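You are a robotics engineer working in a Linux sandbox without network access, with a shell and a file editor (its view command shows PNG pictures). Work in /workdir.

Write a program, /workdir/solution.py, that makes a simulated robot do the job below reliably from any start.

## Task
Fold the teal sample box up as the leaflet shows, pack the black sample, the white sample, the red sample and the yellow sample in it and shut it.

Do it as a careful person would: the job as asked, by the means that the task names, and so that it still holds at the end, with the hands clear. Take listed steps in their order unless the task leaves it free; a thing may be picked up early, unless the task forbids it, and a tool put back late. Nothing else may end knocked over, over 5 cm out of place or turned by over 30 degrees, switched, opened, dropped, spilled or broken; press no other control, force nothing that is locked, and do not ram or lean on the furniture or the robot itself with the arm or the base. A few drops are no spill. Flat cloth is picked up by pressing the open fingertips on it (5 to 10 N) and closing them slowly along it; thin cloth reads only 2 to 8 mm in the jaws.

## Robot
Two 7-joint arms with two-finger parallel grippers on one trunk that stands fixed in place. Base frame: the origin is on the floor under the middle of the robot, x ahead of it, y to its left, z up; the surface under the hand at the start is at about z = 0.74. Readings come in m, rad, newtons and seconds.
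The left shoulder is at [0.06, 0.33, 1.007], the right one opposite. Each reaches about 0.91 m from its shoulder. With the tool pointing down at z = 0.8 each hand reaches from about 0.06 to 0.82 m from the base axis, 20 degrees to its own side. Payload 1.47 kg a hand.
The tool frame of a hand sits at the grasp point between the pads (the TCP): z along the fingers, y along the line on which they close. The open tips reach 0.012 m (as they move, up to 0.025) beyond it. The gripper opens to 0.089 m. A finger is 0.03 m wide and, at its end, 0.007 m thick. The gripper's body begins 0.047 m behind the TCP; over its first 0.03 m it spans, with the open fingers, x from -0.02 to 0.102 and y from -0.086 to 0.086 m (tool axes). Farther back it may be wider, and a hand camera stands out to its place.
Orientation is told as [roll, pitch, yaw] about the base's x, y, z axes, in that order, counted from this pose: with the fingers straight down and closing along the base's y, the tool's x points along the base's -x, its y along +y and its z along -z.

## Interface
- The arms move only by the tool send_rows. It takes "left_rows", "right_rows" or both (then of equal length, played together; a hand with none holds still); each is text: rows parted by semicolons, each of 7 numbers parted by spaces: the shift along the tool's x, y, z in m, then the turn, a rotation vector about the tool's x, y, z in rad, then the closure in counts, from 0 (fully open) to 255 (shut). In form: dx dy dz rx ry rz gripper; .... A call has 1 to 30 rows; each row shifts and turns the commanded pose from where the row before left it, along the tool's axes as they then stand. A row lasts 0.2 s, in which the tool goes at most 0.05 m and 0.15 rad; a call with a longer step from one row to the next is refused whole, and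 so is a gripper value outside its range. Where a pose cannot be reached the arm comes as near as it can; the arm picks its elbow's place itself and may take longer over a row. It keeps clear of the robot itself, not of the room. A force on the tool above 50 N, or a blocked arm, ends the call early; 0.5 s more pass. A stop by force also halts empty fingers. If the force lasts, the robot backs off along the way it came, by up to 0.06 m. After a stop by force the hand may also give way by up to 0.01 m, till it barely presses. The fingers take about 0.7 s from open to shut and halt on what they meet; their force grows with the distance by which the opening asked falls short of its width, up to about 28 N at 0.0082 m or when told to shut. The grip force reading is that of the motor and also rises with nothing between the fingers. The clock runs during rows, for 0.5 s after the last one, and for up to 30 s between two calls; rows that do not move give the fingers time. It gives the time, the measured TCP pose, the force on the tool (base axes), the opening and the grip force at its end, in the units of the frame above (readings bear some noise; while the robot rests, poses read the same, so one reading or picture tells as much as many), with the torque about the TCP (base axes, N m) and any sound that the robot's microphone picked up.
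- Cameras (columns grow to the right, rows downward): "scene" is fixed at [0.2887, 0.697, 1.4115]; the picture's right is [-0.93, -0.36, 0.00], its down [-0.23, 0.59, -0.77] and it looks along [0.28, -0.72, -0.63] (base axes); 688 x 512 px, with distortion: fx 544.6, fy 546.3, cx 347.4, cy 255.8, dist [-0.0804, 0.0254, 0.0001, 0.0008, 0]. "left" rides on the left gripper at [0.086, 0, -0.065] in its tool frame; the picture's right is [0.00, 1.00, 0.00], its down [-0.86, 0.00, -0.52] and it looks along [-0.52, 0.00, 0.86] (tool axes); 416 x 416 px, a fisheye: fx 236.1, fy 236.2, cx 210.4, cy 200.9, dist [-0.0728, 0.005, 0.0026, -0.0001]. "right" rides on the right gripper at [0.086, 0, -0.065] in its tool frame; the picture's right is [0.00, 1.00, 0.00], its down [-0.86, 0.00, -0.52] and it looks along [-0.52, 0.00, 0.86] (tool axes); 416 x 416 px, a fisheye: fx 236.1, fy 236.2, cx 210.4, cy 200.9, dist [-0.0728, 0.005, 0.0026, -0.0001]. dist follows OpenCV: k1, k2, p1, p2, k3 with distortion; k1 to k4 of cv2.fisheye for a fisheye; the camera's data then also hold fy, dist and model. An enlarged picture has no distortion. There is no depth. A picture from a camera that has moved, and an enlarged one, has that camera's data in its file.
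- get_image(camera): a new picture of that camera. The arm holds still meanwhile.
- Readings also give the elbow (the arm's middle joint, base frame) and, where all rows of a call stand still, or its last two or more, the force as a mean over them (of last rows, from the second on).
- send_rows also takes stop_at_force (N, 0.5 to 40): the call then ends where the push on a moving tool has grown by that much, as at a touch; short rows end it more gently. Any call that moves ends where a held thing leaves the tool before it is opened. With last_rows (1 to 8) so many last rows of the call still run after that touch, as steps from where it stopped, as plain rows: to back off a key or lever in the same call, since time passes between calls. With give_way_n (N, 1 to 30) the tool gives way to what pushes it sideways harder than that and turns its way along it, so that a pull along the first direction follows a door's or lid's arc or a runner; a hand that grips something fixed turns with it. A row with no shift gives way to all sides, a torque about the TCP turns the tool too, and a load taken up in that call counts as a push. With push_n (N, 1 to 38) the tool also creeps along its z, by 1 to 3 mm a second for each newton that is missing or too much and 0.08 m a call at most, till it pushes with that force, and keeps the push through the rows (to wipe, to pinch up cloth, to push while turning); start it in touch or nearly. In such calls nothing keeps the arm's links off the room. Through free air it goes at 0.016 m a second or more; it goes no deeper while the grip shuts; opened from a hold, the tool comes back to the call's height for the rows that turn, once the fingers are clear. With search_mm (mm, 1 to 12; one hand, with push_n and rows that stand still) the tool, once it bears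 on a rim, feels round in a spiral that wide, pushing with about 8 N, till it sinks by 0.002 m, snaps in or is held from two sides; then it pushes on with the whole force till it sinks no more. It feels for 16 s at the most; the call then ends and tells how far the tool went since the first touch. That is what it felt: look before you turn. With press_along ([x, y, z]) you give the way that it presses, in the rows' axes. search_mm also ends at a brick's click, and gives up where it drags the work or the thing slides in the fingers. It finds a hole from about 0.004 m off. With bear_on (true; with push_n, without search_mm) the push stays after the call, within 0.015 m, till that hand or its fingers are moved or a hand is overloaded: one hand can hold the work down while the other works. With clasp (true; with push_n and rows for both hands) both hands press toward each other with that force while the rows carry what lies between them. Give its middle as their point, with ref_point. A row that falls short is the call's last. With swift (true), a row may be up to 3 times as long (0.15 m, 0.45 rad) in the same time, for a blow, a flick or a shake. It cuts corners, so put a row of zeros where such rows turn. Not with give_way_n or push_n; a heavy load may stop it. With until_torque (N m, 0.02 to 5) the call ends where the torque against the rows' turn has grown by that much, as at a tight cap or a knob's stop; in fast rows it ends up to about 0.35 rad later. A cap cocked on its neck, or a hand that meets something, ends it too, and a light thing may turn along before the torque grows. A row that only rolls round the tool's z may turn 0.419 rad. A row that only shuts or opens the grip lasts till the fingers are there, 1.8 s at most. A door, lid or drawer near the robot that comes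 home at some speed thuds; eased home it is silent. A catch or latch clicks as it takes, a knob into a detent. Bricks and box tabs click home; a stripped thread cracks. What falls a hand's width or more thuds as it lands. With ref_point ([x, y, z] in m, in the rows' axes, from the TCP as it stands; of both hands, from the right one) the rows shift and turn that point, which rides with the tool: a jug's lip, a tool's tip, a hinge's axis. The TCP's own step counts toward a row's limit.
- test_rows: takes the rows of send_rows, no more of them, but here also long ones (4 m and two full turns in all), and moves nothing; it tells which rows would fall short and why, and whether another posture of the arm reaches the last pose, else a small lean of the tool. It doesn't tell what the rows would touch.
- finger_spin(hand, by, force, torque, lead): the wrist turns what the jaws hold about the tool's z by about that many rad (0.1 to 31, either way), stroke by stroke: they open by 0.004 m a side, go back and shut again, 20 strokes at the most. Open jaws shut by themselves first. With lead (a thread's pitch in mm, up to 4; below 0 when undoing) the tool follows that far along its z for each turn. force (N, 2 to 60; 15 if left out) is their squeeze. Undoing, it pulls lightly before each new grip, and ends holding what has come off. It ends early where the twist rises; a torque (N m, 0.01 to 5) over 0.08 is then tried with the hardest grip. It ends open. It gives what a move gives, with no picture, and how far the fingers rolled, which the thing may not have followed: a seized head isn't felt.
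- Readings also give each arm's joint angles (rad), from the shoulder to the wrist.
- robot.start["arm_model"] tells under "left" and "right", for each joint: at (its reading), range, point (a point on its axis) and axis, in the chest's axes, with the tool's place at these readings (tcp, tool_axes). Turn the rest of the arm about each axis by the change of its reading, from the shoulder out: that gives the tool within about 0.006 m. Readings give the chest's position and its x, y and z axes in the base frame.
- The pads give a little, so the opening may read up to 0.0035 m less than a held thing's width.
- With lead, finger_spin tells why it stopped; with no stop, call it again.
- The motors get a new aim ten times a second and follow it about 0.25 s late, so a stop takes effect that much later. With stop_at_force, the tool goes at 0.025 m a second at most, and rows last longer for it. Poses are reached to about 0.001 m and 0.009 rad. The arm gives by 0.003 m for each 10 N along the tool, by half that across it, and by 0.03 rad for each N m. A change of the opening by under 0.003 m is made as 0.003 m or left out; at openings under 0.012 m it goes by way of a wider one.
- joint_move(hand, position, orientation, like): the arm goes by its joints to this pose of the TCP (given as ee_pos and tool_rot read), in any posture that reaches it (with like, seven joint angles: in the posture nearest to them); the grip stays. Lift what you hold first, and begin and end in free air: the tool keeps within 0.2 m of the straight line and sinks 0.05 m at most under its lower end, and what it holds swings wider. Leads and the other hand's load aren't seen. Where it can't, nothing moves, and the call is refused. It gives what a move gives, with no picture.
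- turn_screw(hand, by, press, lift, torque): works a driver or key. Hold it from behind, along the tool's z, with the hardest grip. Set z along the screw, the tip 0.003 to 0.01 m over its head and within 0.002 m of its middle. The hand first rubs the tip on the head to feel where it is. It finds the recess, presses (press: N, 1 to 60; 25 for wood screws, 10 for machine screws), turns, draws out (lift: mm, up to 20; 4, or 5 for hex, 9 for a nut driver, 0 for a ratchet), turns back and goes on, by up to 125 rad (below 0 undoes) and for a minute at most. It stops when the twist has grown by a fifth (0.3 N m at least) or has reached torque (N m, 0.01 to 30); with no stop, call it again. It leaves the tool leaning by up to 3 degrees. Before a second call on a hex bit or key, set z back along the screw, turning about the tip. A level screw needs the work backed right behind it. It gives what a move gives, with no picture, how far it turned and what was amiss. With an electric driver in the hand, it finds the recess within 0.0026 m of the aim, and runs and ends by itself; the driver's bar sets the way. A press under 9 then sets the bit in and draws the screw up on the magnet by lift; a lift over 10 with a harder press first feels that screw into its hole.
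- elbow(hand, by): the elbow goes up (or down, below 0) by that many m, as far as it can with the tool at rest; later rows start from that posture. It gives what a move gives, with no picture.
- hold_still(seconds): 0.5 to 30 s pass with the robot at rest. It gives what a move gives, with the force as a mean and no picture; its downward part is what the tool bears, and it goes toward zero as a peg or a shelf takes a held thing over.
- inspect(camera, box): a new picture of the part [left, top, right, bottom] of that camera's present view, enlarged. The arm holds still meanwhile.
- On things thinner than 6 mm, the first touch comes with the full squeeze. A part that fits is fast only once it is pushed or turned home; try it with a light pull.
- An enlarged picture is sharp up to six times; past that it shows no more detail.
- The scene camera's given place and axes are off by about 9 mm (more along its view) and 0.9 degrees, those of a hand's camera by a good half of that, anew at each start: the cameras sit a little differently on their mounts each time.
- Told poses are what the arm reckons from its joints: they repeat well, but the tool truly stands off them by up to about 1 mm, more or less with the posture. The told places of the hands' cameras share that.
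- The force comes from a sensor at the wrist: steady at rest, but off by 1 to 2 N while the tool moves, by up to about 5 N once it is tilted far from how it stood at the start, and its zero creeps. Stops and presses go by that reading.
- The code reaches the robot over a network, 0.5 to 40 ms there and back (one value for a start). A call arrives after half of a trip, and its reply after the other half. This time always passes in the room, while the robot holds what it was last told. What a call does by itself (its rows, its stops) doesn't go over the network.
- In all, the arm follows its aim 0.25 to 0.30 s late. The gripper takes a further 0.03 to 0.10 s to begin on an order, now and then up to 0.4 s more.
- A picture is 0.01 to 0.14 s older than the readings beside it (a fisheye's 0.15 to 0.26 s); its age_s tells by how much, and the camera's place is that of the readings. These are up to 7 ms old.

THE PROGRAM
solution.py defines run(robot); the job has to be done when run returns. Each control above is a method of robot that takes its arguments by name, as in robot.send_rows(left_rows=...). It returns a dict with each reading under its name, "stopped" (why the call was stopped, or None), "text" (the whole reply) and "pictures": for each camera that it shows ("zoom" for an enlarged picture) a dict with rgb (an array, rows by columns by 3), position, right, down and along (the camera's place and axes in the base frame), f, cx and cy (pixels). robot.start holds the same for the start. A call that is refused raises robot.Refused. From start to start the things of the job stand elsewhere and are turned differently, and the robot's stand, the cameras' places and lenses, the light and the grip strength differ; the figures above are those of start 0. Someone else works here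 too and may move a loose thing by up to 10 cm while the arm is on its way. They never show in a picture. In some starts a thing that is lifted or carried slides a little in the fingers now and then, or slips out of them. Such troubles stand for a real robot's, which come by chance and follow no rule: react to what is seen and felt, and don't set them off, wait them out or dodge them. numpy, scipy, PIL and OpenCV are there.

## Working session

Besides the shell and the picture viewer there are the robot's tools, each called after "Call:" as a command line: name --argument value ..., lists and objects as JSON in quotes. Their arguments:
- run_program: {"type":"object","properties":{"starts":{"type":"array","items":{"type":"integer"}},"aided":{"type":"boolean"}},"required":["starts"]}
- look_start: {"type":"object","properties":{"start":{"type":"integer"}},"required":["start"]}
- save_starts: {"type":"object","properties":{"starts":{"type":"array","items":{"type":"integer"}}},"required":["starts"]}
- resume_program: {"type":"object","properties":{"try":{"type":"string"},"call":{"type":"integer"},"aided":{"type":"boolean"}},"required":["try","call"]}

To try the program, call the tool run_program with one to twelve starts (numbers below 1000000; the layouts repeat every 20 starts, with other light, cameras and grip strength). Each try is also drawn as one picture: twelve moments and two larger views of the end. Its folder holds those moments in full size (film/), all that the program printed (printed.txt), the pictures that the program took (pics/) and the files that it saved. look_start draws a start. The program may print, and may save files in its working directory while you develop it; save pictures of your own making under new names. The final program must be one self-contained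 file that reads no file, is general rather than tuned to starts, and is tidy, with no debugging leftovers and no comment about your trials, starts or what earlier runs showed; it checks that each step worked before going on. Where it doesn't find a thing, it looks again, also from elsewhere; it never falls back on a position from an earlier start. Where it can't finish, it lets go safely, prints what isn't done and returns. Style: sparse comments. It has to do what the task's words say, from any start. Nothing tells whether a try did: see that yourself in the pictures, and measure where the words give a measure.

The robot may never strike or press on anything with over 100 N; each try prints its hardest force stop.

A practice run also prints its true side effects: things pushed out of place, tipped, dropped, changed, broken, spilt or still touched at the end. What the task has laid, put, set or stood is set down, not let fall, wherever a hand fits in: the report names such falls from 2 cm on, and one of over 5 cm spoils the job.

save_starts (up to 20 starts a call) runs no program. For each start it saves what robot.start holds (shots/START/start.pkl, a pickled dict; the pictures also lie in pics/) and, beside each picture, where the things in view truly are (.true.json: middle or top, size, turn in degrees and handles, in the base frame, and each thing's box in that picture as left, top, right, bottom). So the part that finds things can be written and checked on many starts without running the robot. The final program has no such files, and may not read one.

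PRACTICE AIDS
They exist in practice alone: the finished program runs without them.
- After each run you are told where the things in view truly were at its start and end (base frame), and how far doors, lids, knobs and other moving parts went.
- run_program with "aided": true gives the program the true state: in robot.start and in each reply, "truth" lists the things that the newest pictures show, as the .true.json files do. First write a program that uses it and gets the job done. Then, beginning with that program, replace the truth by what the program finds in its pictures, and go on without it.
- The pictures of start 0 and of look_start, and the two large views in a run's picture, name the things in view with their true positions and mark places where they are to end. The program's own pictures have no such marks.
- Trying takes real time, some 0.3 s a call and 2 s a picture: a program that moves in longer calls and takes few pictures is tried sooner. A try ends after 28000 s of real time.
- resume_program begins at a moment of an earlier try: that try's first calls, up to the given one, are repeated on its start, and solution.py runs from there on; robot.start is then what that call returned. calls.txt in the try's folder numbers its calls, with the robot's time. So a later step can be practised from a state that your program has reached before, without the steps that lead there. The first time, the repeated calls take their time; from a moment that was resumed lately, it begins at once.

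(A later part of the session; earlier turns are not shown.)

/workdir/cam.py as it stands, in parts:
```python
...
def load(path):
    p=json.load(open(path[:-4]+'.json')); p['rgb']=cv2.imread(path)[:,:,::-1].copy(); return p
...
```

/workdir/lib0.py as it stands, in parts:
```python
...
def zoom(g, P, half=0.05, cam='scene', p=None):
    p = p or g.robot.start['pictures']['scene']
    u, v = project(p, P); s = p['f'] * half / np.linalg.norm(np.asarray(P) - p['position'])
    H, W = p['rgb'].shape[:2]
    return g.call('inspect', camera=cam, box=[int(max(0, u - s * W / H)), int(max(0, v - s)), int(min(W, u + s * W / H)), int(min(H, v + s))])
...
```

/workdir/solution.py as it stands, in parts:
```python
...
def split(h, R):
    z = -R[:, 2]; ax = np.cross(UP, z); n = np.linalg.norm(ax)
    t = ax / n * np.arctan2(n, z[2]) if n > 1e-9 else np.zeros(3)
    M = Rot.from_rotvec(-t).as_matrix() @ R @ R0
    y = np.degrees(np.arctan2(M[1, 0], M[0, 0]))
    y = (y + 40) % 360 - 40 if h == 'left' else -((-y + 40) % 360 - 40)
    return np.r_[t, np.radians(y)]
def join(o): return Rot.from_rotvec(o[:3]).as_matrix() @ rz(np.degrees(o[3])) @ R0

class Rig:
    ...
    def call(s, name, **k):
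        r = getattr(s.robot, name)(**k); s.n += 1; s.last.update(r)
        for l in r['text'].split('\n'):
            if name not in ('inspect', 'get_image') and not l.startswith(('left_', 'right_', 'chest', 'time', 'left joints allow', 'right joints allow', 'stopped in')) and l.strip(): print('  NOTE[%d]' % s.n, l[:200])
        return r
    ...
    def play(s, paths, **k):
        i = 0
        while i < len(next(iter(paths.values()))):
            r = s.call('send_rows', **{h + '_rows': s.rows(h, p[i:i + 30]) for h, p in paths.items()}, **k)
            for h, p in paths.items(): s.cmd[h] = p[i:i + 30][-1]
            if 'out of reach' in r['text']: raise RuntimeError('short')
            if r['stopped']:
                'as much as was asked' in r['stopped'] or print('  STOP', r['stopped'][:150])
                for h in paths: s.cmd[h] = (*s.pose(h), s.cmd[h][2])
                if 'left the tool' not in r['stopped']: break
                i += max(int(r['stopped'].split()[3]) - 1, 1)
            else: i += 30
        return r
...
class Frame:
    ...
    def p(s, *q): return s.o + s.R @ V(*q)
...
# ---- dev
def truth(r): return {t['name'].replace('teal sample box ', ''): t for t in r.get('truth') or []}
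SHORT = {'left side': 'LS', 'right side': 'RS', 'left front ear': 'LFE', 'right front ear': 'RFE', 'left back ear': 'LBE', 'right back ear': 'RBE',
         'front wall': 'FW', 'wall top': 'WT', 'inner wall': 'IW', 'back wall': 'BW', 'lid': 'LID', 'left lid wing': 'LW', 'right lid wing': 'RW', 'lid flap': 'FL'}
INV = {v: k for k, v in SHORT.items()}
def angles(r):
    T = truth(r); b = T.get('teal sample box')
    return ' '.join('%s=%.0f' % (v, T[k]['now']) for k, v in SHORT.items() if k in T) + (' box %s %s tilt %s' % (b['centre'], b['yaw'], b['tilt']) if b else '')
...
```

```bash
cd /workdir
cat > core.py <<'E'
"""Fold a roll-end mailer box, pack four samples in it and shut it. Lengths are in mm, angles in degrees."""
from collections import namedtuple

import cv2
import numpy as np
from scipy.spatial.transform import Rotation

X, Y, UP = np.eye(3)
TABLE = 740.0
DOWN = np.diag([-1.0, 1.0, -1.0])
SIDE = {'left': 1, 'right': -1}
OPEN = 88.0


class Trouble(Exception):
    pass


class Slipped(Trouble):
    pass


def V(*a):
    return np.array(a, float)


def sin(a):
    return np.sin(np.radians(a))


def cos(a):
    return np.cos(np.radians(a))


def heading(v):
    return np.degrees(np.arctan2(v[1], v[0]))


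def wrap(a, period=360):
    return (a + period / 2) % period - period / 2


def rot(axis, a):
    return Rotation.from_rotvec(np.asarray(axis, float) * np.radians(a)).as_matrix()


def rz(a):
    return rot(UP, a)


def lean(toward, a):
    return rot(np.cross(UP, toward), a)


def camera_toward(d):
    return rz(heading(-d))


def overhang(opening):
    """How far the fingertips reach beyond the TCP."""
    return np.sqrt(55.0 ** 2 - (opening / 2 - 9.0) ** 2) - 30.04


class Pose(namedtuple('Pose', 'p R opening')):
    def moved(self, d):
        return self._replace(p=self.p + d)

    def turned(self, about, R):
        return Pose(about + R @ (self.p - about), R @ self.R, self.opening)

    def opened(self, opening):
        return self._replace(opening=opening)

    def above(self, height):
        return self.moved(UP * max(0, TABLE + height + overhang(self.opening) - self.p[2]))


class Frame:
    """A frame on the table, mirrored where the lid lies to the robot's right."""

    def __init__(self, origin, R):
        self.origin, self.R = np.asarray(origin, float), R
        self.mirror = 1 if np.linalg.det(R) > 0 else -1
        self.yaw = heading(R[:, 0])

    @staticmethod
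    def flat(x, y, yaw=0.0, mirror=1):
        return Frame((x, y, TABLE), rz(yaw) @ np.diag([1.0, mirror, 1.0]))

    def world(self, q):
        return self.origin + np.asarray(q, float) @ self.R.T

    def local(self, p):
        return (np.asarray(p, float) - self.origin) @ self.R

    def turned(self, about, R):
        return Frame(about + R @ (self.origin - about), R @ self.R)

    def tip(self, q, Q, opening=0.0, finger=None):
        """Pose with the fingertips' middle at q, or else the pad's end of the finger that lies toward `finger`."""
        T = Q @ DOWN
        q = np.asarray(q, float) - T[:, 2] * overhang(opening)
        if finger is not None:
            q = q - np.sign(T[:, 1] @ finger) * T[:, 1] * opening / 2
        return Pose(self.world(q), self.R @ T @ np.diag([1.0, self.mirror, 1.0]), opening)


def shoulder(hand):
    return V(60, 330 * SIDE[hand], 1007)


def spare_reach(hand, pose):
    d = pose.p - 269 * pose.R[:, 2] - shoulder(hand)
    along = d @ pose.R[:, 2]
    return 649 - np.hypot(along, np.sqrt(d @ d - along ** 2) - 76)


def attitude(hand, pose, wrist=0.0):
    """Lean (a rotation vector) and yaw of a pose; the yaw is the one nearest to this angle of the last joint."""
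    tilt = np.cross(UP, -pose.R[:, 2])
    size = np.linalg.norm(tilt)
    tilt = tilt / max(size, 1e-9) * np.degrees(np.arctan2(size, -pose.R[2, 2]))
    middle = heading(pose.p - shoulder(hand)) + SIDE[hand] * (172 + wrist)
    return np.r_[tilt, middle + wrap(heading((rot(tilt, -1) @ pose.R @ DOWN)[:, 0]) - middle)]


class Arms:
    """Moves the hands through absolute poses."""

    def __init__(self, robot):
        self.robot = robot
        self.now = dict(robot.start)
        self.aim = {h: self.pose(h) for h in SIDE}

    def call(self, name, **arguments):
        try:
            reply = getattr(self.robot, name)(**arguments)
        except self.robot.Refused as error:
            raise Trouble(f'a call was refused: {error}')
        self.now.update(reply)
        return reply

    def pose(self, hand):
        R = Rotation.from_euler('xyz', self.now[hand + '_tool_rot']).as_matrix() @ DOWN
        return Pose(V(*self.now[hand + '_ee_pos']) * 1000, R, min(max(self.now[hand + '_grip_width'] * 1000, 0), OPEN))

    def force(self, hand):
        return V(*self.now[hand + '_ft_force'])

    def wait(self, seconds):
        self.call('hold_still', seconds=seconds)

    def path(self, hand, poses, step, turn):
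        last = self.aim[hand]
        before = attitude(hand, last, np.degrees(self.now[hand + '_joint angles'][6]))
        path = []
        for pose in poses:
            after = attitude(hand, pose)
            change = after - before
            swing = np.linalg.norm(change[:3]) + abs(change[3])
            rows = int(np.ceil(max(np.linalg.norm(pose.p - last.p) / step, swing / turn, 1e-6)))
            for f in np.arange(1, rows + 1) / rows:
                a = before + f * change
                path.append(Pose(last.p + f * (pose.p - last.p), rot(a[:3], 1) @ rz(a[3]) @ DOWN,
                                 last.opening + f * (pose.opening - last.opening)))
            last, before = pose, after
        return path

    def rows(self, hand, path):
        rows = []
        for a, b in zip([self.aim[hand]] + path, path):
            step = np.r_[a.R.T @ (b.p - a.p) / 1000, Rotation.from_matrix(a.R.T @ b.R).as_rotvec()]
            closure = int(np.clip(round((88.9 - b.opening) / 0.351), 0, 255)) if b.opening > 0.5 else 255
            rows.append(' '.join(f'{v:.6f}' for v in step) + f' {closure}')
        return '; '.join(rows)

    def go(self, hand, *poses, step=40.0, turn=7.5, touch=None, carrying=False):
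        """Go through the poses; with `touch`, stop at that force and tell whether something was met."""
        poses = list(poses)
        path = self.path(hand, poses, step, turn)
        options = {'stop_at_force': touch} if touch else {}
        while path:
            part = path[:30]
            reply = self.call('send_rows', **{hand + '_rows': self.rows(hand, part)}, **options)
            stopped = reply['stopped']
            if not stopped and 'out of reach' not in reply['text']:
                self.aim[hand], path = part[-1], path[30:]
                continue
            row = min(int(stopped.split()[3]), len(part)) if stopped and stopped.split()[3].isdigit() else 1
            self.aim[hand] = self.pose(hand).opened(part[row - 1].opening)
            if not stopped:
                raise Trouble(f'the {hand} hand cannot reach a pose')
            if 'as much as was asked' in stopped:
                return True
            if 'left the tool' not in stopped:
                raise Trouble(stopped)
            if carrying:
                raise Slipped('a sample slipped out of the fingers')
            path = self.path(hand, path[row - 1:], step * 1.1, turn * 1.1)
        return False

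    def shift(self, hand, d, **options):
        return self.go(hand, self.aim[hand].moved(d), **options)

    def grip(self, hand, opening):
        self.go(hand, self.aim[hand].opened(opening))

    def feel(self, hand, pose, step=5.0, limit=6):
        """Go slowly to a pose whose way has to be free."""
        if self.go(hand, pose, step=step, touch=limit):
            raise Trouble(f'the {hand} hand met something on its way')

    def travel(self, hand, *poses, height, **options):
        way = [self.aim[hand].above(height)] + [pose.above(height) for pose in poses]
        self.go(hand, *way, poses[-1], **options)

    def settle(self, hand, pose):
        """Make up for the arm's giving way under load."""
        for _ in range(2):
            self.shift(hand, np.clip(pose.p - self.pose(hand).p, -4, 4), step=2)

    def press(self, hand, pose, newtons):
        self.feel(hand, pose.moved(12 * UP))
        self.wait(0.5)
        zero = self.force(hand)[2]
        if not self.go(hand, pose.moved(-6 * UP), step=1.5, touch=3):
            raise Trouble(f'the {hand} hand found nothing to press on')
        self.keep_pressing(hand, zero + newtons)
        return zero

    def keep_pressing(self, hand, reading):
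        for _ in range(5):
            missing = reading - self.force(hand)[2]
            if abs(missing) < 1.5:
                break
            self.shift(hand, -UP * np.clip(missing / 3.3, -3, 3), step=1.5)


E
cat > job.py <<'E'
ENDS = {'near': -1, 'far': 1}
SLOTS = {'black': (36.5, 29), 'white': (-36.5, 29), 'red': (36.5, -25), 'yellow': (-36.5, -25)}
INSET = 33.0


def U(a):
    """The direction at this angle from the box's y, seen from its side."""
    return V(0, cos(a), sin(a))


def W(a):
    return V(0, -cos(a), sin(a))


def pusher(frame, hinge, e, length, a, tilt=20.0, low=10.0, bite=3.0, camera=-1):
    """Shut fingers, leaning toward e, whose narrow side holds at angle a a panel that lay along e."""
    along, out = cos(a) * e + sin(a) * UP, sin(a) * e - cos(a) * UP
    back, side = sin(tilt) * e + cos(tilt) * UP, cos(tilt) * e - sin(tilt) * UP
    if a < 90 - tilt:
        bite *= min(1, (90 - tilt - a) / 30) if bite > 0 else 1
        corner = hinge + (length - bite) * along + 1.5 * out - (low - 3) * back + 3 * side
    else:
        corner = hinge + (length - low + 3) * along + 4.5 * out
    return frame.tip(corner + 12 * side - 3 * back, lean(e, tilt) @ camera_toward(camera * e))


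def steps(*states, size=6.0):
    """States between the given ones, at most `size` apart."""
    states = np.array(states, float)
    out = [states[0]]
    for a, b in zip(states, states[1:]):
        out += list(np.linspace(a, b, int(np.ceil(np.max(np.abs(b - a)) / size + 1e-9)) + 1)[1:])
    return out


class Job:
    def __init__(self, robot):
        self.arms = Arms(robot)
        self.eyes = Eyes(self.arms)
        self.angles = dict.fromkeys(CREASES, 0.0)
        self.box = self.table = None
        self.samples = {}
        self.lid_hand, self.front_hand = 'left', 'right'

    def outward(self, hand):
        return Y if hand == self.lid_hand else -Y

    def look(self, hand, *free, shift=8.0):
        self.box, self.angles = self.eyes.card(hand, self.box, self.angles, free, shift)

    def hover(self, hand, x, y, camera, height=125.0, opening=0.0):
        pose = self.box.tip((x, y, height), camera_toward(camera), opening)
        way = [pose]
        if self.arms.aim[hand].R[:, 0] @ pose.R[:, 0] < 0.7:
            aside = self.box.R @ self.outward(hand) * 90
            way = [self.arms.aim[hand].moved(aside), pose.moved(aside), pose]
        self.arms.travel(hand, *way, height=min(height, 125))

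    def park(self, hand, height=260.0):
        pose = Frame.flat(self.table.origin[0] + 40, 400 * SIDE[hand]).tip((0, 0, 260), camera_toward(Y * SIDE[hand]), OPEN)
        self.arms.travel(hand, pose, height=height)

    def hold(self, hand, x, y, tilt, opening=0.0, camera=None, newtons=22):
        e = self.outward(hand)
        pose = self.box.tip((x, y, 3), lean(e, tilt) @ camera_toward(e if camera is None else camera), opening)
        self.arms.travel(hand, pose.moved(35 * UP).above(70), height=90)
        self.arms.go(hand, pose.moved(60 * UP))
        return self.arms.press(hand, pose, newtons)

    def inset(self, y):
        return self.table.local(self.box.world((0, y, 0)))[0]

    def line_up(self, holder, looker, y):
        """Slide the held card till enough of it juts out over the table's edge at y."""
        for _ in range(4):
            off = INSET - self.inset(y)
            if abs(off) < 5:
                return
            self.slide(holder, self.table.R[:, 0] * np.clip(off, -25, 25))
            self.look(looker, shift=15)
        raise Trouble('the card does not slide to the table edge')

    def slide(self, hand, d):
        self.arms.shift(hand, d, step=6)
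        self.box = Frame(self.box.origin + d, self.box.R)

    def survey(self):
        for hand, side in SIDE.items():
            self.arms.travel(hand, Pose(V(470, 370 * side, 1080), camera_toward(Y * side) @ DOWN, OPEN), height=280)
        self.box, self.table, self.samples = self.eyes.survey()
        self.lid_hand, self.front_hand = ('left', 'right')[::self.box.mirror]

    def workplace(self):
        """A place along the table's edge where card and hands keep clear of the samples' boards."""
        spots = self.table.local([sample.origin for sample in self.samples.values()])[:, :2]
        used = np.float32([(0, -190), (120, -190), (175, -135), (205, -45), (205, 250), (120, 315), (0, 315)])

        def cost(y):
            gap = min(-cv2.pointPolygonTest(used, (float(p[0]), float(p[1] - y)), True) for p in spots)
            return abs(y + 60) - 10 * min(gap, 100)
        return min(np.arange(-130.0, 11, 5), key=cost)

    def drag(self, y, within):
        hand, middle = self.lid_hand, V(0, 55, 0)
        goal = self.table.world(V(INSET, y, 0) + middle)
        for _ in range(7):
            self.arms.travel(hand, self.box.tip(middle + 230 * UP, camera_toward(X), OPEN), height=150)
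            self.look(hand, shift=110)
            start = self.box.world(middle)
            turn = self.table.yaw - self.box.yaw
            off = (goal - start) @ self.table.R
            if abs(off[0]) < within and abs(off[1]) < 12 and abs(turn) < within / 4:
                return
            pose = self.box.tip(middle + 3 * UP, camera_toward(X), OPEN)
            self.arms.go(hand, pose.moved(25 * UP))
            self.arms.press(hand, pose, 10)
            self.arms.go(hand, self.arms.aim[hand].turned(start, rz(turn)).moved(goal - start), step=8, turn=2)
            self.arms.shift(hand, 15 * UP, step=5)
            self.box = Frame(self.table.world((INSET, y, 0)), self.table.R)
        raise Trouble('the blank does not follow the fingers')

    def set_up(self):
        self.survey()
        y = self.workplace()
        self.drag(y, 16)
        views = []
        for hand in (self.lid_hand, self.front_hand):
            for x, along, height, camera in ((20, 130, 200, Y), (0, 50, 260, X), (20, -30, 170, -Y))[::int(self.outward(hand)[1])]:
                self.arms.travel(hand, self.box.tip((x, along, height), camera_toward(camera), OPEN), height=150)
                views.append(self.eyes.view(hand))
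            self.park(hand)
        self.box, self.table = self.eyes.calibrate(views, self.box, self.table)
        self.drag(y, 4)

    def fold(self, hand, frame, hinge, e, length, start, top, hold=0.0, camera=-1):
        def at(a, bite=3.0):
            return pusher(frame, hinge, e, length, a, np.interp(a, (120, 160), (20, 12)), bite=bite, camera=camera)
        first = max(0.0, min(start, 0.45 * start + 18))
        clear = at(first, -14)
        self.arms.go(hand, clear.moved(45 * UP))
        self.arms.feel(hand, clear)
        way = [at(a) for a in steps(first, top)]
        self.arms.go(hand, *way, step=5)
        if hold:
            self.arms.settle(hand, way[-1])
            self.arms.wait(hold)
        self.note(hand)
        back = [at(a) for a in steps(top, max(0.45 * (top - 20), 20), size=10)]
        self.arms.go(hand, *back, back[-1].moved(frame.R @ (8 * e + 50 * UP)), step=10)

    def seesaw(self, name, holder, worker, spot, hinge, length):
        """Tip the card over the table's edge, so that the fingers get under a far panel and start its fold."""
        for _ in range(3):
            zero = self.hold(holder, -26, spot, 25, OPEN, newtons=24)
            self.hover(worker, 110, hinge[1], -X)
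            self.look(worker, name, shift=12)
            self.line_up(holder, worker, spot)
            level = self.arms.aim[holder]
            tilt = rot(np.cross(self.table.R[:, 0], UP), 7)
            self.arms.go(holder, level.turned(self.table.origin, tilt), turn=1)
            self.arms.keep_pressing(holder, zero + 24)
            self.fold(worker, self.box.turned(self.table.origin, tilt), hinge, X, length, self.angles[name], 85)
            self.arms.go(holder, level, turn=1)
            self.hover(worker, 110, hinge[1], -X)
            self.angles[name] = 35
            self.look(worker, name, shift=12)
            self.arms.shift(holder, 20 * UP, step=5)
            if self.angles[name] > 24:
                return
        raise Trouble(f'the {name} does not come up')

    def stand_up(self, name, hand, hinge, length, least, top):
        """Overfold a side or a wing till it stays upright by itself."""
        e = X * np.sign(hinge[0])
        self.hover(hand, 110 * e[0], hinge[1], -e)
        self.look(hand, name, shift=12)
        for _ in range(4):
            self.fold(hand, self.box, hinge, e, length, self.angles[name], top, hold=12)
            self.hover(hand, 110 * e[0], hinge[1], -e)
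            self.angles[name] = least
            self.look(hand, name)
            if self.angles[name] >= least:
                return
            if self.angles[name] > 60:
                top = min(top + (least + 2 - self.angles[name]) / 0.65, 175)
        raise Trouble(f'the {name} does not stay up')

    def sides(self):
        hinges = {end: V(86.3 * s, -35, 1.5) for end, s in ENDS.items()}
        self.park(self.front_hand)
        self.seesaw('far side', self.lid_hand, self.front_hand, 25, hinges['far'], 48.4)
        self.hold(self.lid_hand, 0, 40, 30)
        for end in ('far', 'near'):
            self.stand_up(end + ' side', self.front_hand, hinges[end], 48.4, 86, 151)

    def ears(self, hand, which):
        """The inner finger sweeps each ear round; the outer one backs the side."""
        e = self.outward(hand)
        names = [f'{end} {which} ear' for end in ENDS]
        self.hover(hand, 0, 95 * e[1], e, opening=62)
        self.look(hand, *names, shift=12)
        for name, s in zip(names, ENDS.values()):
            def at(b, off=0.0):
                q = V(86.3 * s, 0, 20) + 73.2 * e + np.interp(b, (90, 165), (35, 45)) * (cos(b) * e - s * sin(b) * X)
                q += (1.5 + off) * (sin(b) * e + s * cos(b) * X) + 15 * e + s * np.interp(b, (0, 35, 80, 100), (12, 7, 7, 0)) * X
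                opening = np.clip(87.8 - s * q[0] + np.interp(b, (100, 130), (10, 0)), 13, 62) if b > 90 else 62
                return self.box.tip(q, camera_toward(e), opening, -s * X)
            top = 156
            for _ in range(4):
                first = max(0, self.angles[name] - 25)
                clear = at(first, 36 if first == 0 else 0)
                self.arms.go(hand, clear.moved(45 * UP))
                self.arms.feel(hand, clear)
                self.arms.go(hand, *[at(b) for b in steps(first, top)], step=6)
                self.arms.wait(1.5)
                self.note(hand)
                self.arms.go(hand, *[at(b) for b in (145, 120, 100, 92)], at(92, 12), at(92, 12).moved(50 * UP), step=8)
                self.hover(hand, 0, 95 * e[1], e, opening=62)
                self.angles[name] = 86
                self.look(hand, name, name.split()[0] + ' side')
                if self.angles[name] >= 82:
                    break
                if self.angles[name] > 60:
                    top = min(top + (86 - self.angles[name]) / 0.6, 168)
            else:
                raise Trouble(f'the {name} does not stay in')

    def front_ears(self):
        self.ears(self.front_hand, 'front')

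    def front_wall(self):
        hand, names = self.front_hand, ('front wall', 'wall top', 'inner wall')
        self.line_up(self.lid_hand, hand, -150)
        self.fold(hand, self.box, V(-62, -76.5, 1.5), -Y, 104.8, 0, 70, camera=1)
        self.hover(hand, 0, -150, -Y, 150)
        self.angles['front wall'] = 30
        self.look(hand, 'front wall')
        if self.angles['front wall'] < 15:
            raise Trouble('the front wall does not come up')

        def at(a, over, bite=3.0):
            bend = V(0, -76.5, 1.5) + 48 * W(a) + 6.8 * W(a + over / 2)
            return pusher(self.box, bend, -Y, 46.7, a + over, low=13, bite=bite, camera=1)
        start = (self.angles['front wall'] - 3, 2)
        self.arms.go(hand, at(*start, -14).moved(30 * UP))
        self.arms.feel(hand, at(*start, -14))
        self.arms.go(hand, *[at(*s) for s in steps(start, (70, 12), (90, 15), (90, 50), (88, 80), (90, 120))], step=5)
        self.note(hand)
        way = [at(*s) for s in steps((90, 120), (80, 90), (60, 65), (42, 45), size=10)]
        self.arms.go(hand, *way, way[-1].moved(self.box.R @ V(0, -10, 50)), step=8)
        self.hover(hand, 0, -130, X, 160, 62)
        self.angles.update(zip(names, (50, 50, 2)))
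        self.look(hand, *names[:2])

    def roll(self):
        """Bring the inner wall over and down between the fingers, pinch it home and seat its tabs."""
        hand, Q = self.front_hand, camera_toward(X)

        def over(a, bent):
            angle = a + bent
            tilt = np.interp(angle, (195, 262), (40, 0))
            q = V(0, -76.5, 1.5) + 48 * W(a) + 6.8 * W(a + min(bent, 90)) + 35 * W(angle) + 1.5 * W(angle - 90)
            q -= U(tilt) * np.interp(angle, (125, 155), (7, 0))
            opening = (q[1] + 78) / cos(tilt) + np.interp(angle, (180, 215), (6, 0)) if angle > 180 else 62
            return self.box.tip(q, lean(-Y, tilt) @ Q, min(opening, 62), Y)

        def down(angle, tilt, depth):
            q = V(0, -76.5, 49.5) + 6.8 * W(185) + depth * W(angle) + 1.5 * W(angle - 90)
            opening = (q[1] + 78) / cos(tilt) if tilt > 0 else (q - V(0, -78, 50)) @ U(tilt)
            return self.box.tip(q, lean(-Y, tilt) @ Q, opening, Y)
        start = (self.angles['front wall'] - 7, self.angles['wall top'] + 1)
        clear = over(*start).moved(self.box.R @ (-20 * Y))
        self.arms.go(hand, clear.moved(40 * UP))
        self.arms.feel(hand, clear)
        self.arms.go(hand, *[over(*s) for s in steps(start, (55, 58), (75, 70), (90, 85), (90, 120), size=4)], step=4)
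        self.note(hand)
        self.arms.go(hand, *[down(*s) for s in ((225, 15, 37), (235, 2, 40), (245, -8, 42))], step=2, turn=3)
        self.note(hand)
        for s in ((252, -7, 42), (258, -4, 42), (264, -1, 41), (270, 2, 41)):
            self.arms.go(hand, down(*s), step=1.5, turn=1)
        self.note(hand)
        self.arms.grip(hand, 0)
        for _ in range(4):
            self.note(hand)
            if self.arms.pose(hand).opening < 11.5:
                break
            for tilt in (-6, 4):
                self.arms.go(hand, down(270, tilt, 41).opened(0), turn=2)
        else:
            raise Trouble('the inner wall does not go home')
        self.arms.grip(hand, 30)
        self.arms.shift(hand, 70 * UP, step=10)
        self.arms.grip(hand, 0)
        self.angles.update({name: 90.0 for name in CREASES if name.endswith(('side', 'front ear', 'front wall', 'top', 'inner wall'))})
        self.hover(hand, 0, -71, X)
        self.look(hand)
        seat = self.box.tip((0, -72, 52), Q)
        self.arms.go(hand, seat.moved(25 * UP))
        self.arms.press(hand, seat, 20)
        self.arms.shift(hand, 30 * UP, step=10)
        self.hover(hand, 0, -71, X)
        self.look(hand, 'front wall')
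        if self.angles['front wall'] < 85:
            raise Trouble('the front wall is not locked')

    def back_ears(self):
        self.arms.shift(self.lid_hand, 20 * UP, step=5)
        self.hover(self.lid_hand, 0, 170, Y)
        self.hold(self.front_hand, 0, -30, 20)
        self.ears(self.lid_hand, 'back')

    def lid_pusher(self, x, length, wall, lid=0.0, bite=4.0, camera=1):
        tilt = np.interp(wall, (0, 70), (45, 35))
        if lid == 0:
            return pusher(self.box, V(x, 76.5, 1.5), Y, length, wall, tilt, 14, bite, camera)
        return pusher(self.box, V(x, 76.5, 49.6), Y, length - 48.1, 90 + lid, tilt, 14, bite, camera)

    def raise_lid(self, x, length, gap, hold):
        hand = self.lid_hand
        self.hover(hand, 0, 240, -Y)
        self.look(hand, 'back wall', shift=12)
        self.line_up(self.front_hand, hand, 280)

        def at(wall, lid=0.0, bite=4.0):
            return self.lid_pusher(x, length, wall, lid, bite, -1)
        start = max(self.angles['back wall'] - 1, 0)
        self.arms.go(hand, at(start, 0, -gap).moved(70 * UP))
        self.arms.feel(hand, at(start, 0, -gap))
        self.arms.go(hand, *[at(*s) for s in steps((start, 0), (90, 0), (90, 20), size=4)], step=10)
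        self.arms.wait(hold)
        self.note(hand)
        way = [at(*s) for s in steps((90, 20), (90, 0), (40, 0), size=10)]
        self.arms.go(hand, *way, way[-1].moved(self.box.R @ V(0, 40, 30)), step=15)
        self.angles.update({'back wall': 42, 'lid': 5})
        self.arms.travel(hand, self.box.tip((0, 200, 250), camera_toward(X)), height=250)
        self.look(hand, 'back wall')
        if self.angles['back wall'] < 25:
            raise Trouble('the back wall does not come up')

    def back_wall(self):
        """Crease the back wall, then lay the lid down again as a backing for its wings and flap."""
        hand = self.lid_hand
        self.raise_lid(-55, 232.5, 16, 0.5)

        def at(a):
            return self.box.tip(V(0, 76.5, 1.5) + 175 * U(a) + (1.5 + 7 * sin(a)) * U(a + 90), camera_toward(X))
        self.arms.go(hand, at(self.angles['back wall'] + 14))
        self.arms.go(hand, *[at(a) for a in steps(self.angles['back wall'] + 14, 5)], step=10)
        self.arms.press(hand, at(0), 8)
        self.arms.wait(10)
        self.arms.shift(hand, 50 * UP, step=10)
        self.hover(hand, 0, 260, X)
        self.angles.update({'back wall': 3, 'lid': 0})
        self.look(hand, 'back wall')

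    def wings(self):
        hinges = {end: V(82 * s, 230, 1.5) for end, s in ENDS.items()}
        self.arms.shift(self.front_hand, 20 * UP, step=5)
        self.hover(self.lid_hand, 0, 330, X)
        self.angles['back wall'] = 0
        self.seesaw('far wing', self.front_hand, self.lid_hand, 156, hinges['far'], 41)
        self.hold(self.front_hand, 0, 160, 25)
        for end in ('far', 'near'):
            self.stand_up(end + ' wing', self.lid_hand, hinges[end], 41, 90.5, 159)

    def flap(self):
        hand = self.lid_hand
        self.hover(hand, 0, 330, Y)
        self.arms.shift(self.front_hand, 20 * UP, step=5)
        self.hold(self.front_hand, 0, 205, 25, camera=X)
        self.hover(hand, 0, 300, Y)
        self.look(hand, shift=12)
        for _ in range(3):
            self.line_up(self.front_hand, hand, 290)
            self.fold(hand, self.box, V(-56, 267.7, 1.5), Y, 41.3, 0, 100, camera=1)
            self.hover(hand, 0, 300, Y)
            self.angles['flap'] = 48
            self.look(hand, 'flap')
            if self.angles['flap'] > 30:
                return
        raise Trouble('the flap does not come up')

    def open_box(self):
        self.arms.shift(self.front_hand, 20 * UP, step=5)
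        self.hold(self.front_hand, 0, -30, 20)
        self.raise_lid(-60, 192, 45, 12)
        self.park(self.lid_hand)
        self.slide(self.front_hand, self.table.R[:, 0] * (118 - self.inset(0)))
        self.arms.shift(self.front_hand, 20 * UP, step=5)
        self.hover(self.front_hand, 0, -20, -Y, 160)
        self.look(self.front_hand, 'back wall', shift=30)
        self.park(self.front_hand)

    def grasp_pose(self, hand, sample, height, opening):
        """Fingers across the sample's length, the camera outward, leaning to the shoulder as far as the reach needs."""
        d = sample.origin - shoulder(hand)
        camera = sample.R[:, 1] * np.sign(sample.R[:, 1] @ rz(heading(d) + SIDE[hand] * 70)[:, 0])
        for tilt in range(0, 31, 2):
            Q = lean(-rz(heading(d))[:, 0], tilt) @ camera_toward(camera)
            pose = Frame(sample.origin, np.eye(3)).tip((0, 0, 0), Q, opening)
            if spare_reach(hand, pose.moved(-pose.R[:, 2] * 110)) > 15:
                break
        return pose.moved(-pose.R[:, 2] * height)

    def pack(self, name):
        hand = 'left' if self.samples[name].origin[1] > 0 else 'right'
        self.arms.travel(hand, self.grasp_pose(hand, self.samples[name], 110, OPEN), height=0)
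        self.samples[name] = self.eyes.sample(hand, name, self.samples[name], 110)
        self.arms.go(hand, self.grasp_pose(hand, self.samples[name], 40, OPEN))
        sample = self.samples[name] = self.eyes.sample(hand, name, self.samples[name], 30)
        self.arms.go(hand, self.grasp_pose(hand, sample, 12, 80), step=20)
        pose = self.grasp_pose(hand, sample, -11, 60)
        self.arms.feel(hand, pose.opened(80))
        self.arms.grip(hand, 54)
        self.note(hand)
        self.arms.shift(hand, -pose.R[:, 2] * 60, step=12, carrying=True)
        pitch = np.degrees(np.arcsin(pose.R[2, 0]))

        def at(height):
            put = self.box.tip((*SLOTS[name], 10 + height), camera_toward(-Y), 60)
            return put.turned(put.p + put.R[:, 2] * overhang(60), rot(put.R[:, 1], pitch)).opened(54)
        high = Pose(V(self.box.origin[0] + 60, 380 * SIDE[hand], TABLE + 290), pose.R, 54)
        self.arms.go(hand, high, at(250)._replace(p=high.p), at(250), at(130), step=30, carrying=True)
        self.look(hand, shift=20)
        self.arms.go(hand, at(60), step=20, carrying=True)
        self.arms.feel(hand, at(8))
        self.arms.go(hand, at(-2), step=1.5, touch=2)
        self.note(hand)
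        self.arms.grip(hand, 66)
        self.arms.shift(hand, 60 * UP, step=10)
        self.arms.shift(hand, 70 * UP)
        self.look(hand)
        self.park(hand)

    def shut(self):
        lid_hand, hand = self.lid_hand, self.front_hand
        self.arms.travel(hand, self.box.tip((0, -20, 170), camera_toward(-Y)), height=250)
        self.look(hand, 'back wall', shift=20)
        self.hover(hand, 0, -190, -Y, 200)

        def behind(wall, lid=0.0):
            return self.lid_pusher(-40, 192, wall, lid, 3)

        def on_flap(lid, flap, off=0.0):
            angle = 90 + lid + flap
            axis = np.interp(angle, (188, 275), (92, 120))
            corner = V(0, 76.5, 49.6) + 143.1 * U(90 + lid) + 24 * U(angle) + (4.5 + off) * U(angle - 90)
            return self.box.tip(corner + 12 * U(axis + 90) - 3 * U(axis), lean(Y, 90 - axis) @ camera_toward(-Y))

        def backstop(off):
            return pusher(self.box, V(0, 76.5 + off, 1.5), Y, 48, 90, low=9, camera=1)
        start = self.angles['back wall'] - 4
        self.arms.travel(lid_hand, behind(start).moved(self.box.R @ (55 * Y)), height=240)
        self.arms.feel(lid_hand, behind(start))
        self.arms.go(lid_hand, *[behind(*s) for s in steps((start, 0), (90, 0), (90, 51), size=4)], step=10)
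        self.note(lid_hand)
        self.arms.go(hand, on_flap(50, 48, 30))
        self.arms.go(hand, *[on_flap(*s) for s in steps((50, 48), (51, 76))], step=6)
        self.arms.go(lid_hand, behind(90, 51).moved(self.box.R @ V(0, 15, 15)), backstop(30).moved(100 * UP), backstop(30), step=20)
        self.arms.go(lid_hand, backstop(0), step=4)
        self.note(hand)
        self.arms.go(hand, *[on_flap(*s) for s in steps((51, 76), (56, 90), (62, 104), (69, 112), size=3)], step=6)
        self.note(hand)
        self.arms.go(hand, *[on_flap(*s) for s in steps((69, 112), (74, 110), (76, 106), size=2)], step=4)
        self.note(hand)
        self.arms.go(hand, on_flap(76, 106, 8), on_flap(76, 106, 15).moved(10 * UP), step=3)
        self.arms.shift(hand, 40 * UP, step=15)
        self.arms.go(hand, self.box.tip((0, -45, 100), camera_toward(-Y)), step=15)
        self.arms.feel(hand, self.box.tip((0, -45, 52), camera_toward(-Y)), step=3, limit=8)
        self.arms.wait(5)
        self.note(hand)
        self.arms.shift(hand, 20 * UP, step=5)
        self.arms.go(lid_hand, backstop(20), backstop(60).moved(100 * UP), step=10)
        self.park(lid_hand)
        self.hover(hand, 0, -20, -Y, 160)
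        self.angles.update({'back wall': 88, 'lid': 91, 'flap': 88})
        self.look(hand, 'lid')
        self.park(hand)

    def stages(self):
        stages = [('setting the blank at the table edge', self.set_up), ('the sides', self.sides), ('the front ears', self.front_ears),
                  ('the front wall', self.front_wall), ('rolling the inner wall in', self.roll), ('the back ears', self.back_ears),
                  ('the back wall', self.back_wall), ('the wings', self.wings), ('the flap', self.flap), ('raising the lid', self.open_box)]
        stages += [(f'packing the {name} sample', lambda name=name: self.pack(name)) for name in SLOTS]
        return stages + [('shutting the lid', self.shut)]


E
cat > devtruth.py <<'E'
import pickle
CREASES = [f'{e} {p}' for e in ('near', 'far') for p in ('side', 'front ear', 'back ear', 'wing')] + ['front wall', 'wall top', 'inner wall', 'back wall', 'lid', 'flap']
class Eyes:
    def __init__(s, arms): s.arms = arms
    def view(s, hand): return s.arms.call('get_image', camera=hand)['pictures'][hand]
    def survey(s):
        P = {}
        for h in ('left', 'right', 'scene'): s.view(h); P.update(truth(s.arms.now))
        s.arms.now['truth'] = list(P.values()); B = true_frame(s.arms.now, None); g = s.arms
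        h = 'right'; R = camera_toward(-Y) @ DOWN; keep = g.aim[h]
        g.go(h, Pose(V(235, -330, 900), R, 0), Pose(V(235, -330, 800), R, 0)); g.feel(h, Pose(V(235, -330, 756), R, 0))
        g.go(h, Pose(V(480, -330, 756), R, 0), step=4, touch=3); g.shift(h, -6 * X); g.shift(h, 10 * X, step=0.7, touch=2.5); edge = g.pose(h).p[0] + 7; print('edge %.1f' % edge)
        g.shift(h, -15 * X); g.travel(h, keep, height=200)
        return B, Frame.flat(edge, 0, 0, B.mirror), {k: true_sample(P[k + ' sample']) for k in SLOTS}
    def calibrate(s, views, B, T): return B, T
    def card(s, hand, B, angles, free, shift):
        s.view(hand); B = true_frame(s.arms.now, B); t = true_angles(s.arms.now, B)
        if any(k not in t for k in free): print('   unseen', [k for k in free if k not in t])
        return B, {**angles, **t}
    def sample(s, hand, name, old, within):
        s.view(hand); return true_sample(truth(s.arms.now)[name + ' sample'])
E
cat > dev.py <<'E'
import pickle, traceback
def truth(r): return {t['name'].replace('teal sample box ', ''): t for t in r.get('truth') or []}
def true_name(k, m):
    n, f = ('left', 'right')[::m]
    return k.replace('near', n).replace('far', f).replace('wing', 'lid wing').replace('flap', 'lid flap')
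def true_angles(r, B): T = truth(r); return {k: T[true_name(k, B.mirror)]['now'] for k in CREASES if true_name(k, B.mirror) in T}
def true_sample(t): return Frame(V(*t['centre']) * 1000 + 9 * UP, rz(t['yaw']))
def true_frame(r, old):
    T = truth(r); ys = []
    for k, off in (('left side', 90), ('right side', 90), ('front wall', 0), ('back wall', 0), ('lid', 0), ('lid flap', 0), ('wall top', 0), ('inner wall', 0)):
        if k in T: ys.append(heading(T[k]['axis']) - off)
    b = T.get('teal sample box'); y0 = b['yaw'] if b else old.yaw + (180 if old.mirror < 0 else 0)
    if not ys: return old
    yaw = y0 + np.mean([wrap(y - y0, 180) for y in ys] + ([0] * 4 if b else []))
    os_ = [V(*b['centre'][:2])] if b else []
    for k, v in (('left side', (-86.3, 0)), ('right side', (86.3, 0)), ('front wall', (0, -76.5)), ('back wall', (0, 76.5))):
        if k in T: os_.append(V(*T[k]['pivot'][:2]) - rz(yaw)[:2, :2] @ V(*v) / 1000)
    if not os_: return old
    return Frame.flat(*np.mean(os_, 0) * 1000, wrap(yaw, 180), 1 if cos(yaw) > 0 else -1)
def short(k): return ''.join(w[0] for w in k.split()).upper()
class Dev(Job):
    shown = {}
    def state(s):
        t = true_angles(s.arms.now, s.box); ch = {k: v for k, v in t.items() if abs(v - s.shown.get(k, 0)) > 1.5}; s.shown.update(ch)
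        b = truth(s.arms.now).get('teal sample box', {})
        return ' '.join('%s=%.0f' % (short(k), v) for k, v in ch.items()) + (' tilt%d' % b['tilt'] if b.get('tilt') else '')
    def note(s, hand): print('  *%d %s F%s w%.1f' % (N[0], s.state(), np.round(s.arms.force(hand)).astype(int), s.arms.pose(hand).opening))
    def look(s, hand, *free, **k):
        before = (s.box, dict(s.angles))
        try: Job.look(s, hand, *free, **k)
        finally:
            LOOKS.append(dict(n=N[0], hand=hand, free=free, k=k, box=(before[0].origin, before[0].R), angles=before[1], stage=STAGE[0])); s.keep()
        T = true_frame(s.arms.now, s.box); t = true_angles(s.arms.now, s.box); e = T.local(s.box.origin)
        err = ' '.join('%s:%.0f(%+.0f)' % (short(f), s.angles[f], s.angles[f] - t[f] if f in t else 99) for f in free)
        print('  %d in%.0f y%.0f %.1f e(%.1f %.1f %.1f) %s | %s' % (N[0], s.inset(0), s.table.local(s.box.origin)[1], s.box.yaw - s.table.yaw, e[0], e[1], s.box.yaw - T.yaw, err, s.state()))
    def keep(s): STATES[N[0]] = pickle.dumps(dict(box=(s.box.origin, s.box.R), table=(s.table.origin, s.table.R), angles=s.angles, samples={k: (v.origin, v.R) for k, v in s.samples.items()}, mount=getattr(s.eyes, 'mount', None), aim={h: tuple(p) for h, p in s.arms.aim.items()}))
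N = [0]; LOOKS = []; PICS = {}; STATES = {}; STAGE = ['']
def run(robot):
    job = Dev(robot); call = job.arms.call; first = 0
    def logged(name, **k):
        r = call(name, **k); N[0] += 1
        if name == 'get_image': PICS[N[0]] = dict(cam=k['camera'], pic=r['pictures'][k['camera']], truth=r.get('truth'), poses={h: tuple(job.arms.pose(h)) for h in SIDE}, stage=STAGE[0])
        for l in r['text'].split('\n'):
            if name != 'get_image' and l.strip() and not l.startswith(('left_', 'right_', 'chest', 'time', 'left joints allow', 'right joints allow', 'stops so far')) and 'as much as was asked' not in l and 'left the tool' not in l: print('  NOTE[%d]' % N[0], l[:230])
        return r
    job.arms.call = logged
    if RESUME:
        N[0], first, st = RESUME; st = pickle.loads(st)
        job.box, job.table, job.angles = Frame(*st['box']), Frame(*st['table']), st['angles']; job.samples = {k: Frame(*v) for k, v in st['samples'].items()}
        job.lid_hand, job.front_hand = ('left', 'right')[::job.box.mirror]; job.arms.aim = {h: Pose(*p) for h, p in st['aim'].items()}
        if st['mount'] is not None: job.eyes.mount = st['mount']
    try:
        for i, (name, stage) in enumerate(job.stages()):
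            if not first <= i < LAST: continue
            print('[%d] %s @%d' % (i, name, N[0])); STAGE[0] = name
            if job.box: job.keep()
            stage()
        print('DONE', N[0])
    except Trouble as e: print('TROUBLE', N[0], e, [f.name for f in traceback.extract_tb(e.__traceback__)][1:], job.state() if job.box else '')
    finally:
        if job.box: job.keep()
        pickle.dump(dict(looks=LOOKS, pics=PICS, states=STATES), open('dump.pkl', 'wb'))
E
cat > mk.py <<'E'
import sys,pickle
# mk.py truth|dev [last] [run call stage]
a=sys.argv[1:]; parts={'truth':['core','devtruth','job','dev'],'dev':['core','sight','job','dev'],'final':['core','sight','job','main']}[a[0]]
s=''.join(open(p+'.py').read() for p in parts)
if a[0]!='final':
    s+='LAST = %s\n'%(a[1] if len(a)>1 else 99)
    s+='RESUME = %r\n'%((int(a[3]),int(a[4]),pickle.load(open(a[2]+'/dump.pkl','rb'))['states'][int(a[3])]),) if len(a)>2 else 'RESUME = None\n'
else: s=''.join(l for l in s.splitlines(True) if 'self.note(' not in l)
open('solution.py','w').write(s); compile(s,'s','exec')
E
python3 mk.py truth
```

```text
(no output)
```

Call:
run_program --starts '[16]' --aided true

```text
start 16: the program ran to its end; ended at 19 s after 8 calls; force stops 0; side effects: none; picture: runs/033_start16/film.png
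truly, at the start (base frame, m): teal sample box middle [0.457, 0.032, 0.741], turned 14.0 degrees; black sample middle [0.399, 0.427, 0.761], turned -94.0 degrees; teal sample box inside top [0.456, 0.033, 0.743], turned 14.0 degrees; white sample middle [0.495, 0.421, 0.761], turned -94.0 degrees; red sample middle [0.667, -0.288, 0.761], turned 105.0 degrees; yellow sample middle [0.574, -0.314, 0.761], turned 105.0 degrees; teal sample box lid middle [0.409, 0.222, 0.741], turned to 0.0 degrees (shut 90.0, open 0.0); teal sample box back wall middle [0.432, 0.129, 0.741], turned to -0.0 degrees (shut 90.0, open 0.0); teal sample box right lid wing middle [0.506, 0.249, 0.741], turned to 0.0 degrees (shut 90.0, open 0.0); teal sample box left lid wing middle [0.311, 0.201, 0.741], turned to 0.0 degrees (shut 90.0, open 0.0); teal sample box lid flap middle [0.387, 0.31, 0.741], turned to 0.0 degrees (shut 90.0, open 0.0); teal sample box right back ear middle [0.54, 0.155, 0.741], turned to 0.0 degrees (shut 90.0, open 0.0); teal sample box left back ear middle [0.325, 0.102, 0.741], turned to 0.0 degrees (shut 90.0, open 0.0); teal sample box right side middle [0.564, 0.058, 0.741], turned to 0.0 degrees (shut 90.0, open 0.0); teal sample box left side middle [0.349, 0.005, 0.741], turned to 0.0 degrees (shut 90.0, open 0.0); parts board middle [0.447, 0.424, 0.746], turned -94.0 degrees
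truly, at the end (base frame, m): teal sample box middle [0.457, 0.032, 0.741], turned 14.0 degrees; black sample middle [0.399, 0.427, 0.761], turned -94.0 degrees; teal sample box inside top [0.456, 0.033, 0.743], turned 14.0 degrees; white sample middle [0.495, 0.421, 0.761], turned -94.0 degrees; red sample middle [0.667, -0.288, 0.761], turned 105.0 degrees; yellow sample middle [0.574, -0.314, 0.761], turned 105.0 degrees; teal sample box left front ear middle [0.374, -0.095, 0.741], turned to -0.0 degrees (shut 90.0, open 0.0); teal sample box inner wall middle [0.494, -0.119, 0.741], turned to 0.0 degrees (shut 90.0, open 0.0); parts board middle [0.447, 0.424, 0.746], turned -94.0 degrees; teal sample box wall top middle [0.487, -0.093, 0.741], turned to -0.0 degrees (shut 90.0, open 0.0); teal sample box lid flap middle [0.387, 0.31, 0.741], turned to 0.0 degrees (shut 90.0, open 0.0); teal sample box left side middle [0.349, 0.005, 0.741], turned to 0.0 degrees (shut 90.0, open 0.0); teal sample box front wall middle [0.481, -0.066, 0.741], turned to -0.0 degrees (shut 90.0, open 0.0); teal sample box right lid wing middle [0.506, 0.249, 0.741], turned to 0.0 degrees (shut 90.0, open 0.0); teal sample box lid middle [0.409, 0.222, 0.741], turned to 0.0 degrees (shut 90.0, open 0.0); parts board middle [0.621, -0.301, 0.746], turned 105.0 degrees
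truly, parts that move: teal sample box lid turns from 90 (shut) to 0 (open) degrees: 0 at the start, 0 to 0 on the way, 0 at the end; teal sample box back wall turns from 90 (shut) to 0 (open) degrees: -0 at the start, -0 to -0 on the way, -0 at the end; teal sample box right lid wing turns from 90 (shut) to 0 (open) degrees: 0 at the start, 0 to 0 on the way, 0 at the end; teal sample box left lid wing turns from 90 (shut) to 0 (open) degrees: 0 at the start, 0 to 0 on the way, 0 at the end; teal sample box lid flap turns from 90 (shut) to 0 (open) degrees: 0 at the start, 0 to 0 on the way, 0 at the end; teal sample box right back ear turns from 90 (shut) to 0 (open) degrees: 0 at the start, 0 to 0 on the way, 0 at the end; teal sample box left back ear turns from 90 (shut) to 0 (open) degrees: 0 at the start, 0 to 0 on the way, 0 at the end; teal sample box right side turns from 90 (shut) to 0 (open) degrees: 0 at the start, 0 to 0 on the way, 0 at the end
[0] setting the blank at the table edge @0
  NOTE[8] right hand out of reach, approached as far as the arm can: row 7 (row 7: the arm would meet the robot's body; short by 0.003 m and 0.0 rad)
TROUBLE 8 the right hand cannot reach a pose ['set_up', 'survey', 'survey', 'feel', 'go']
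```

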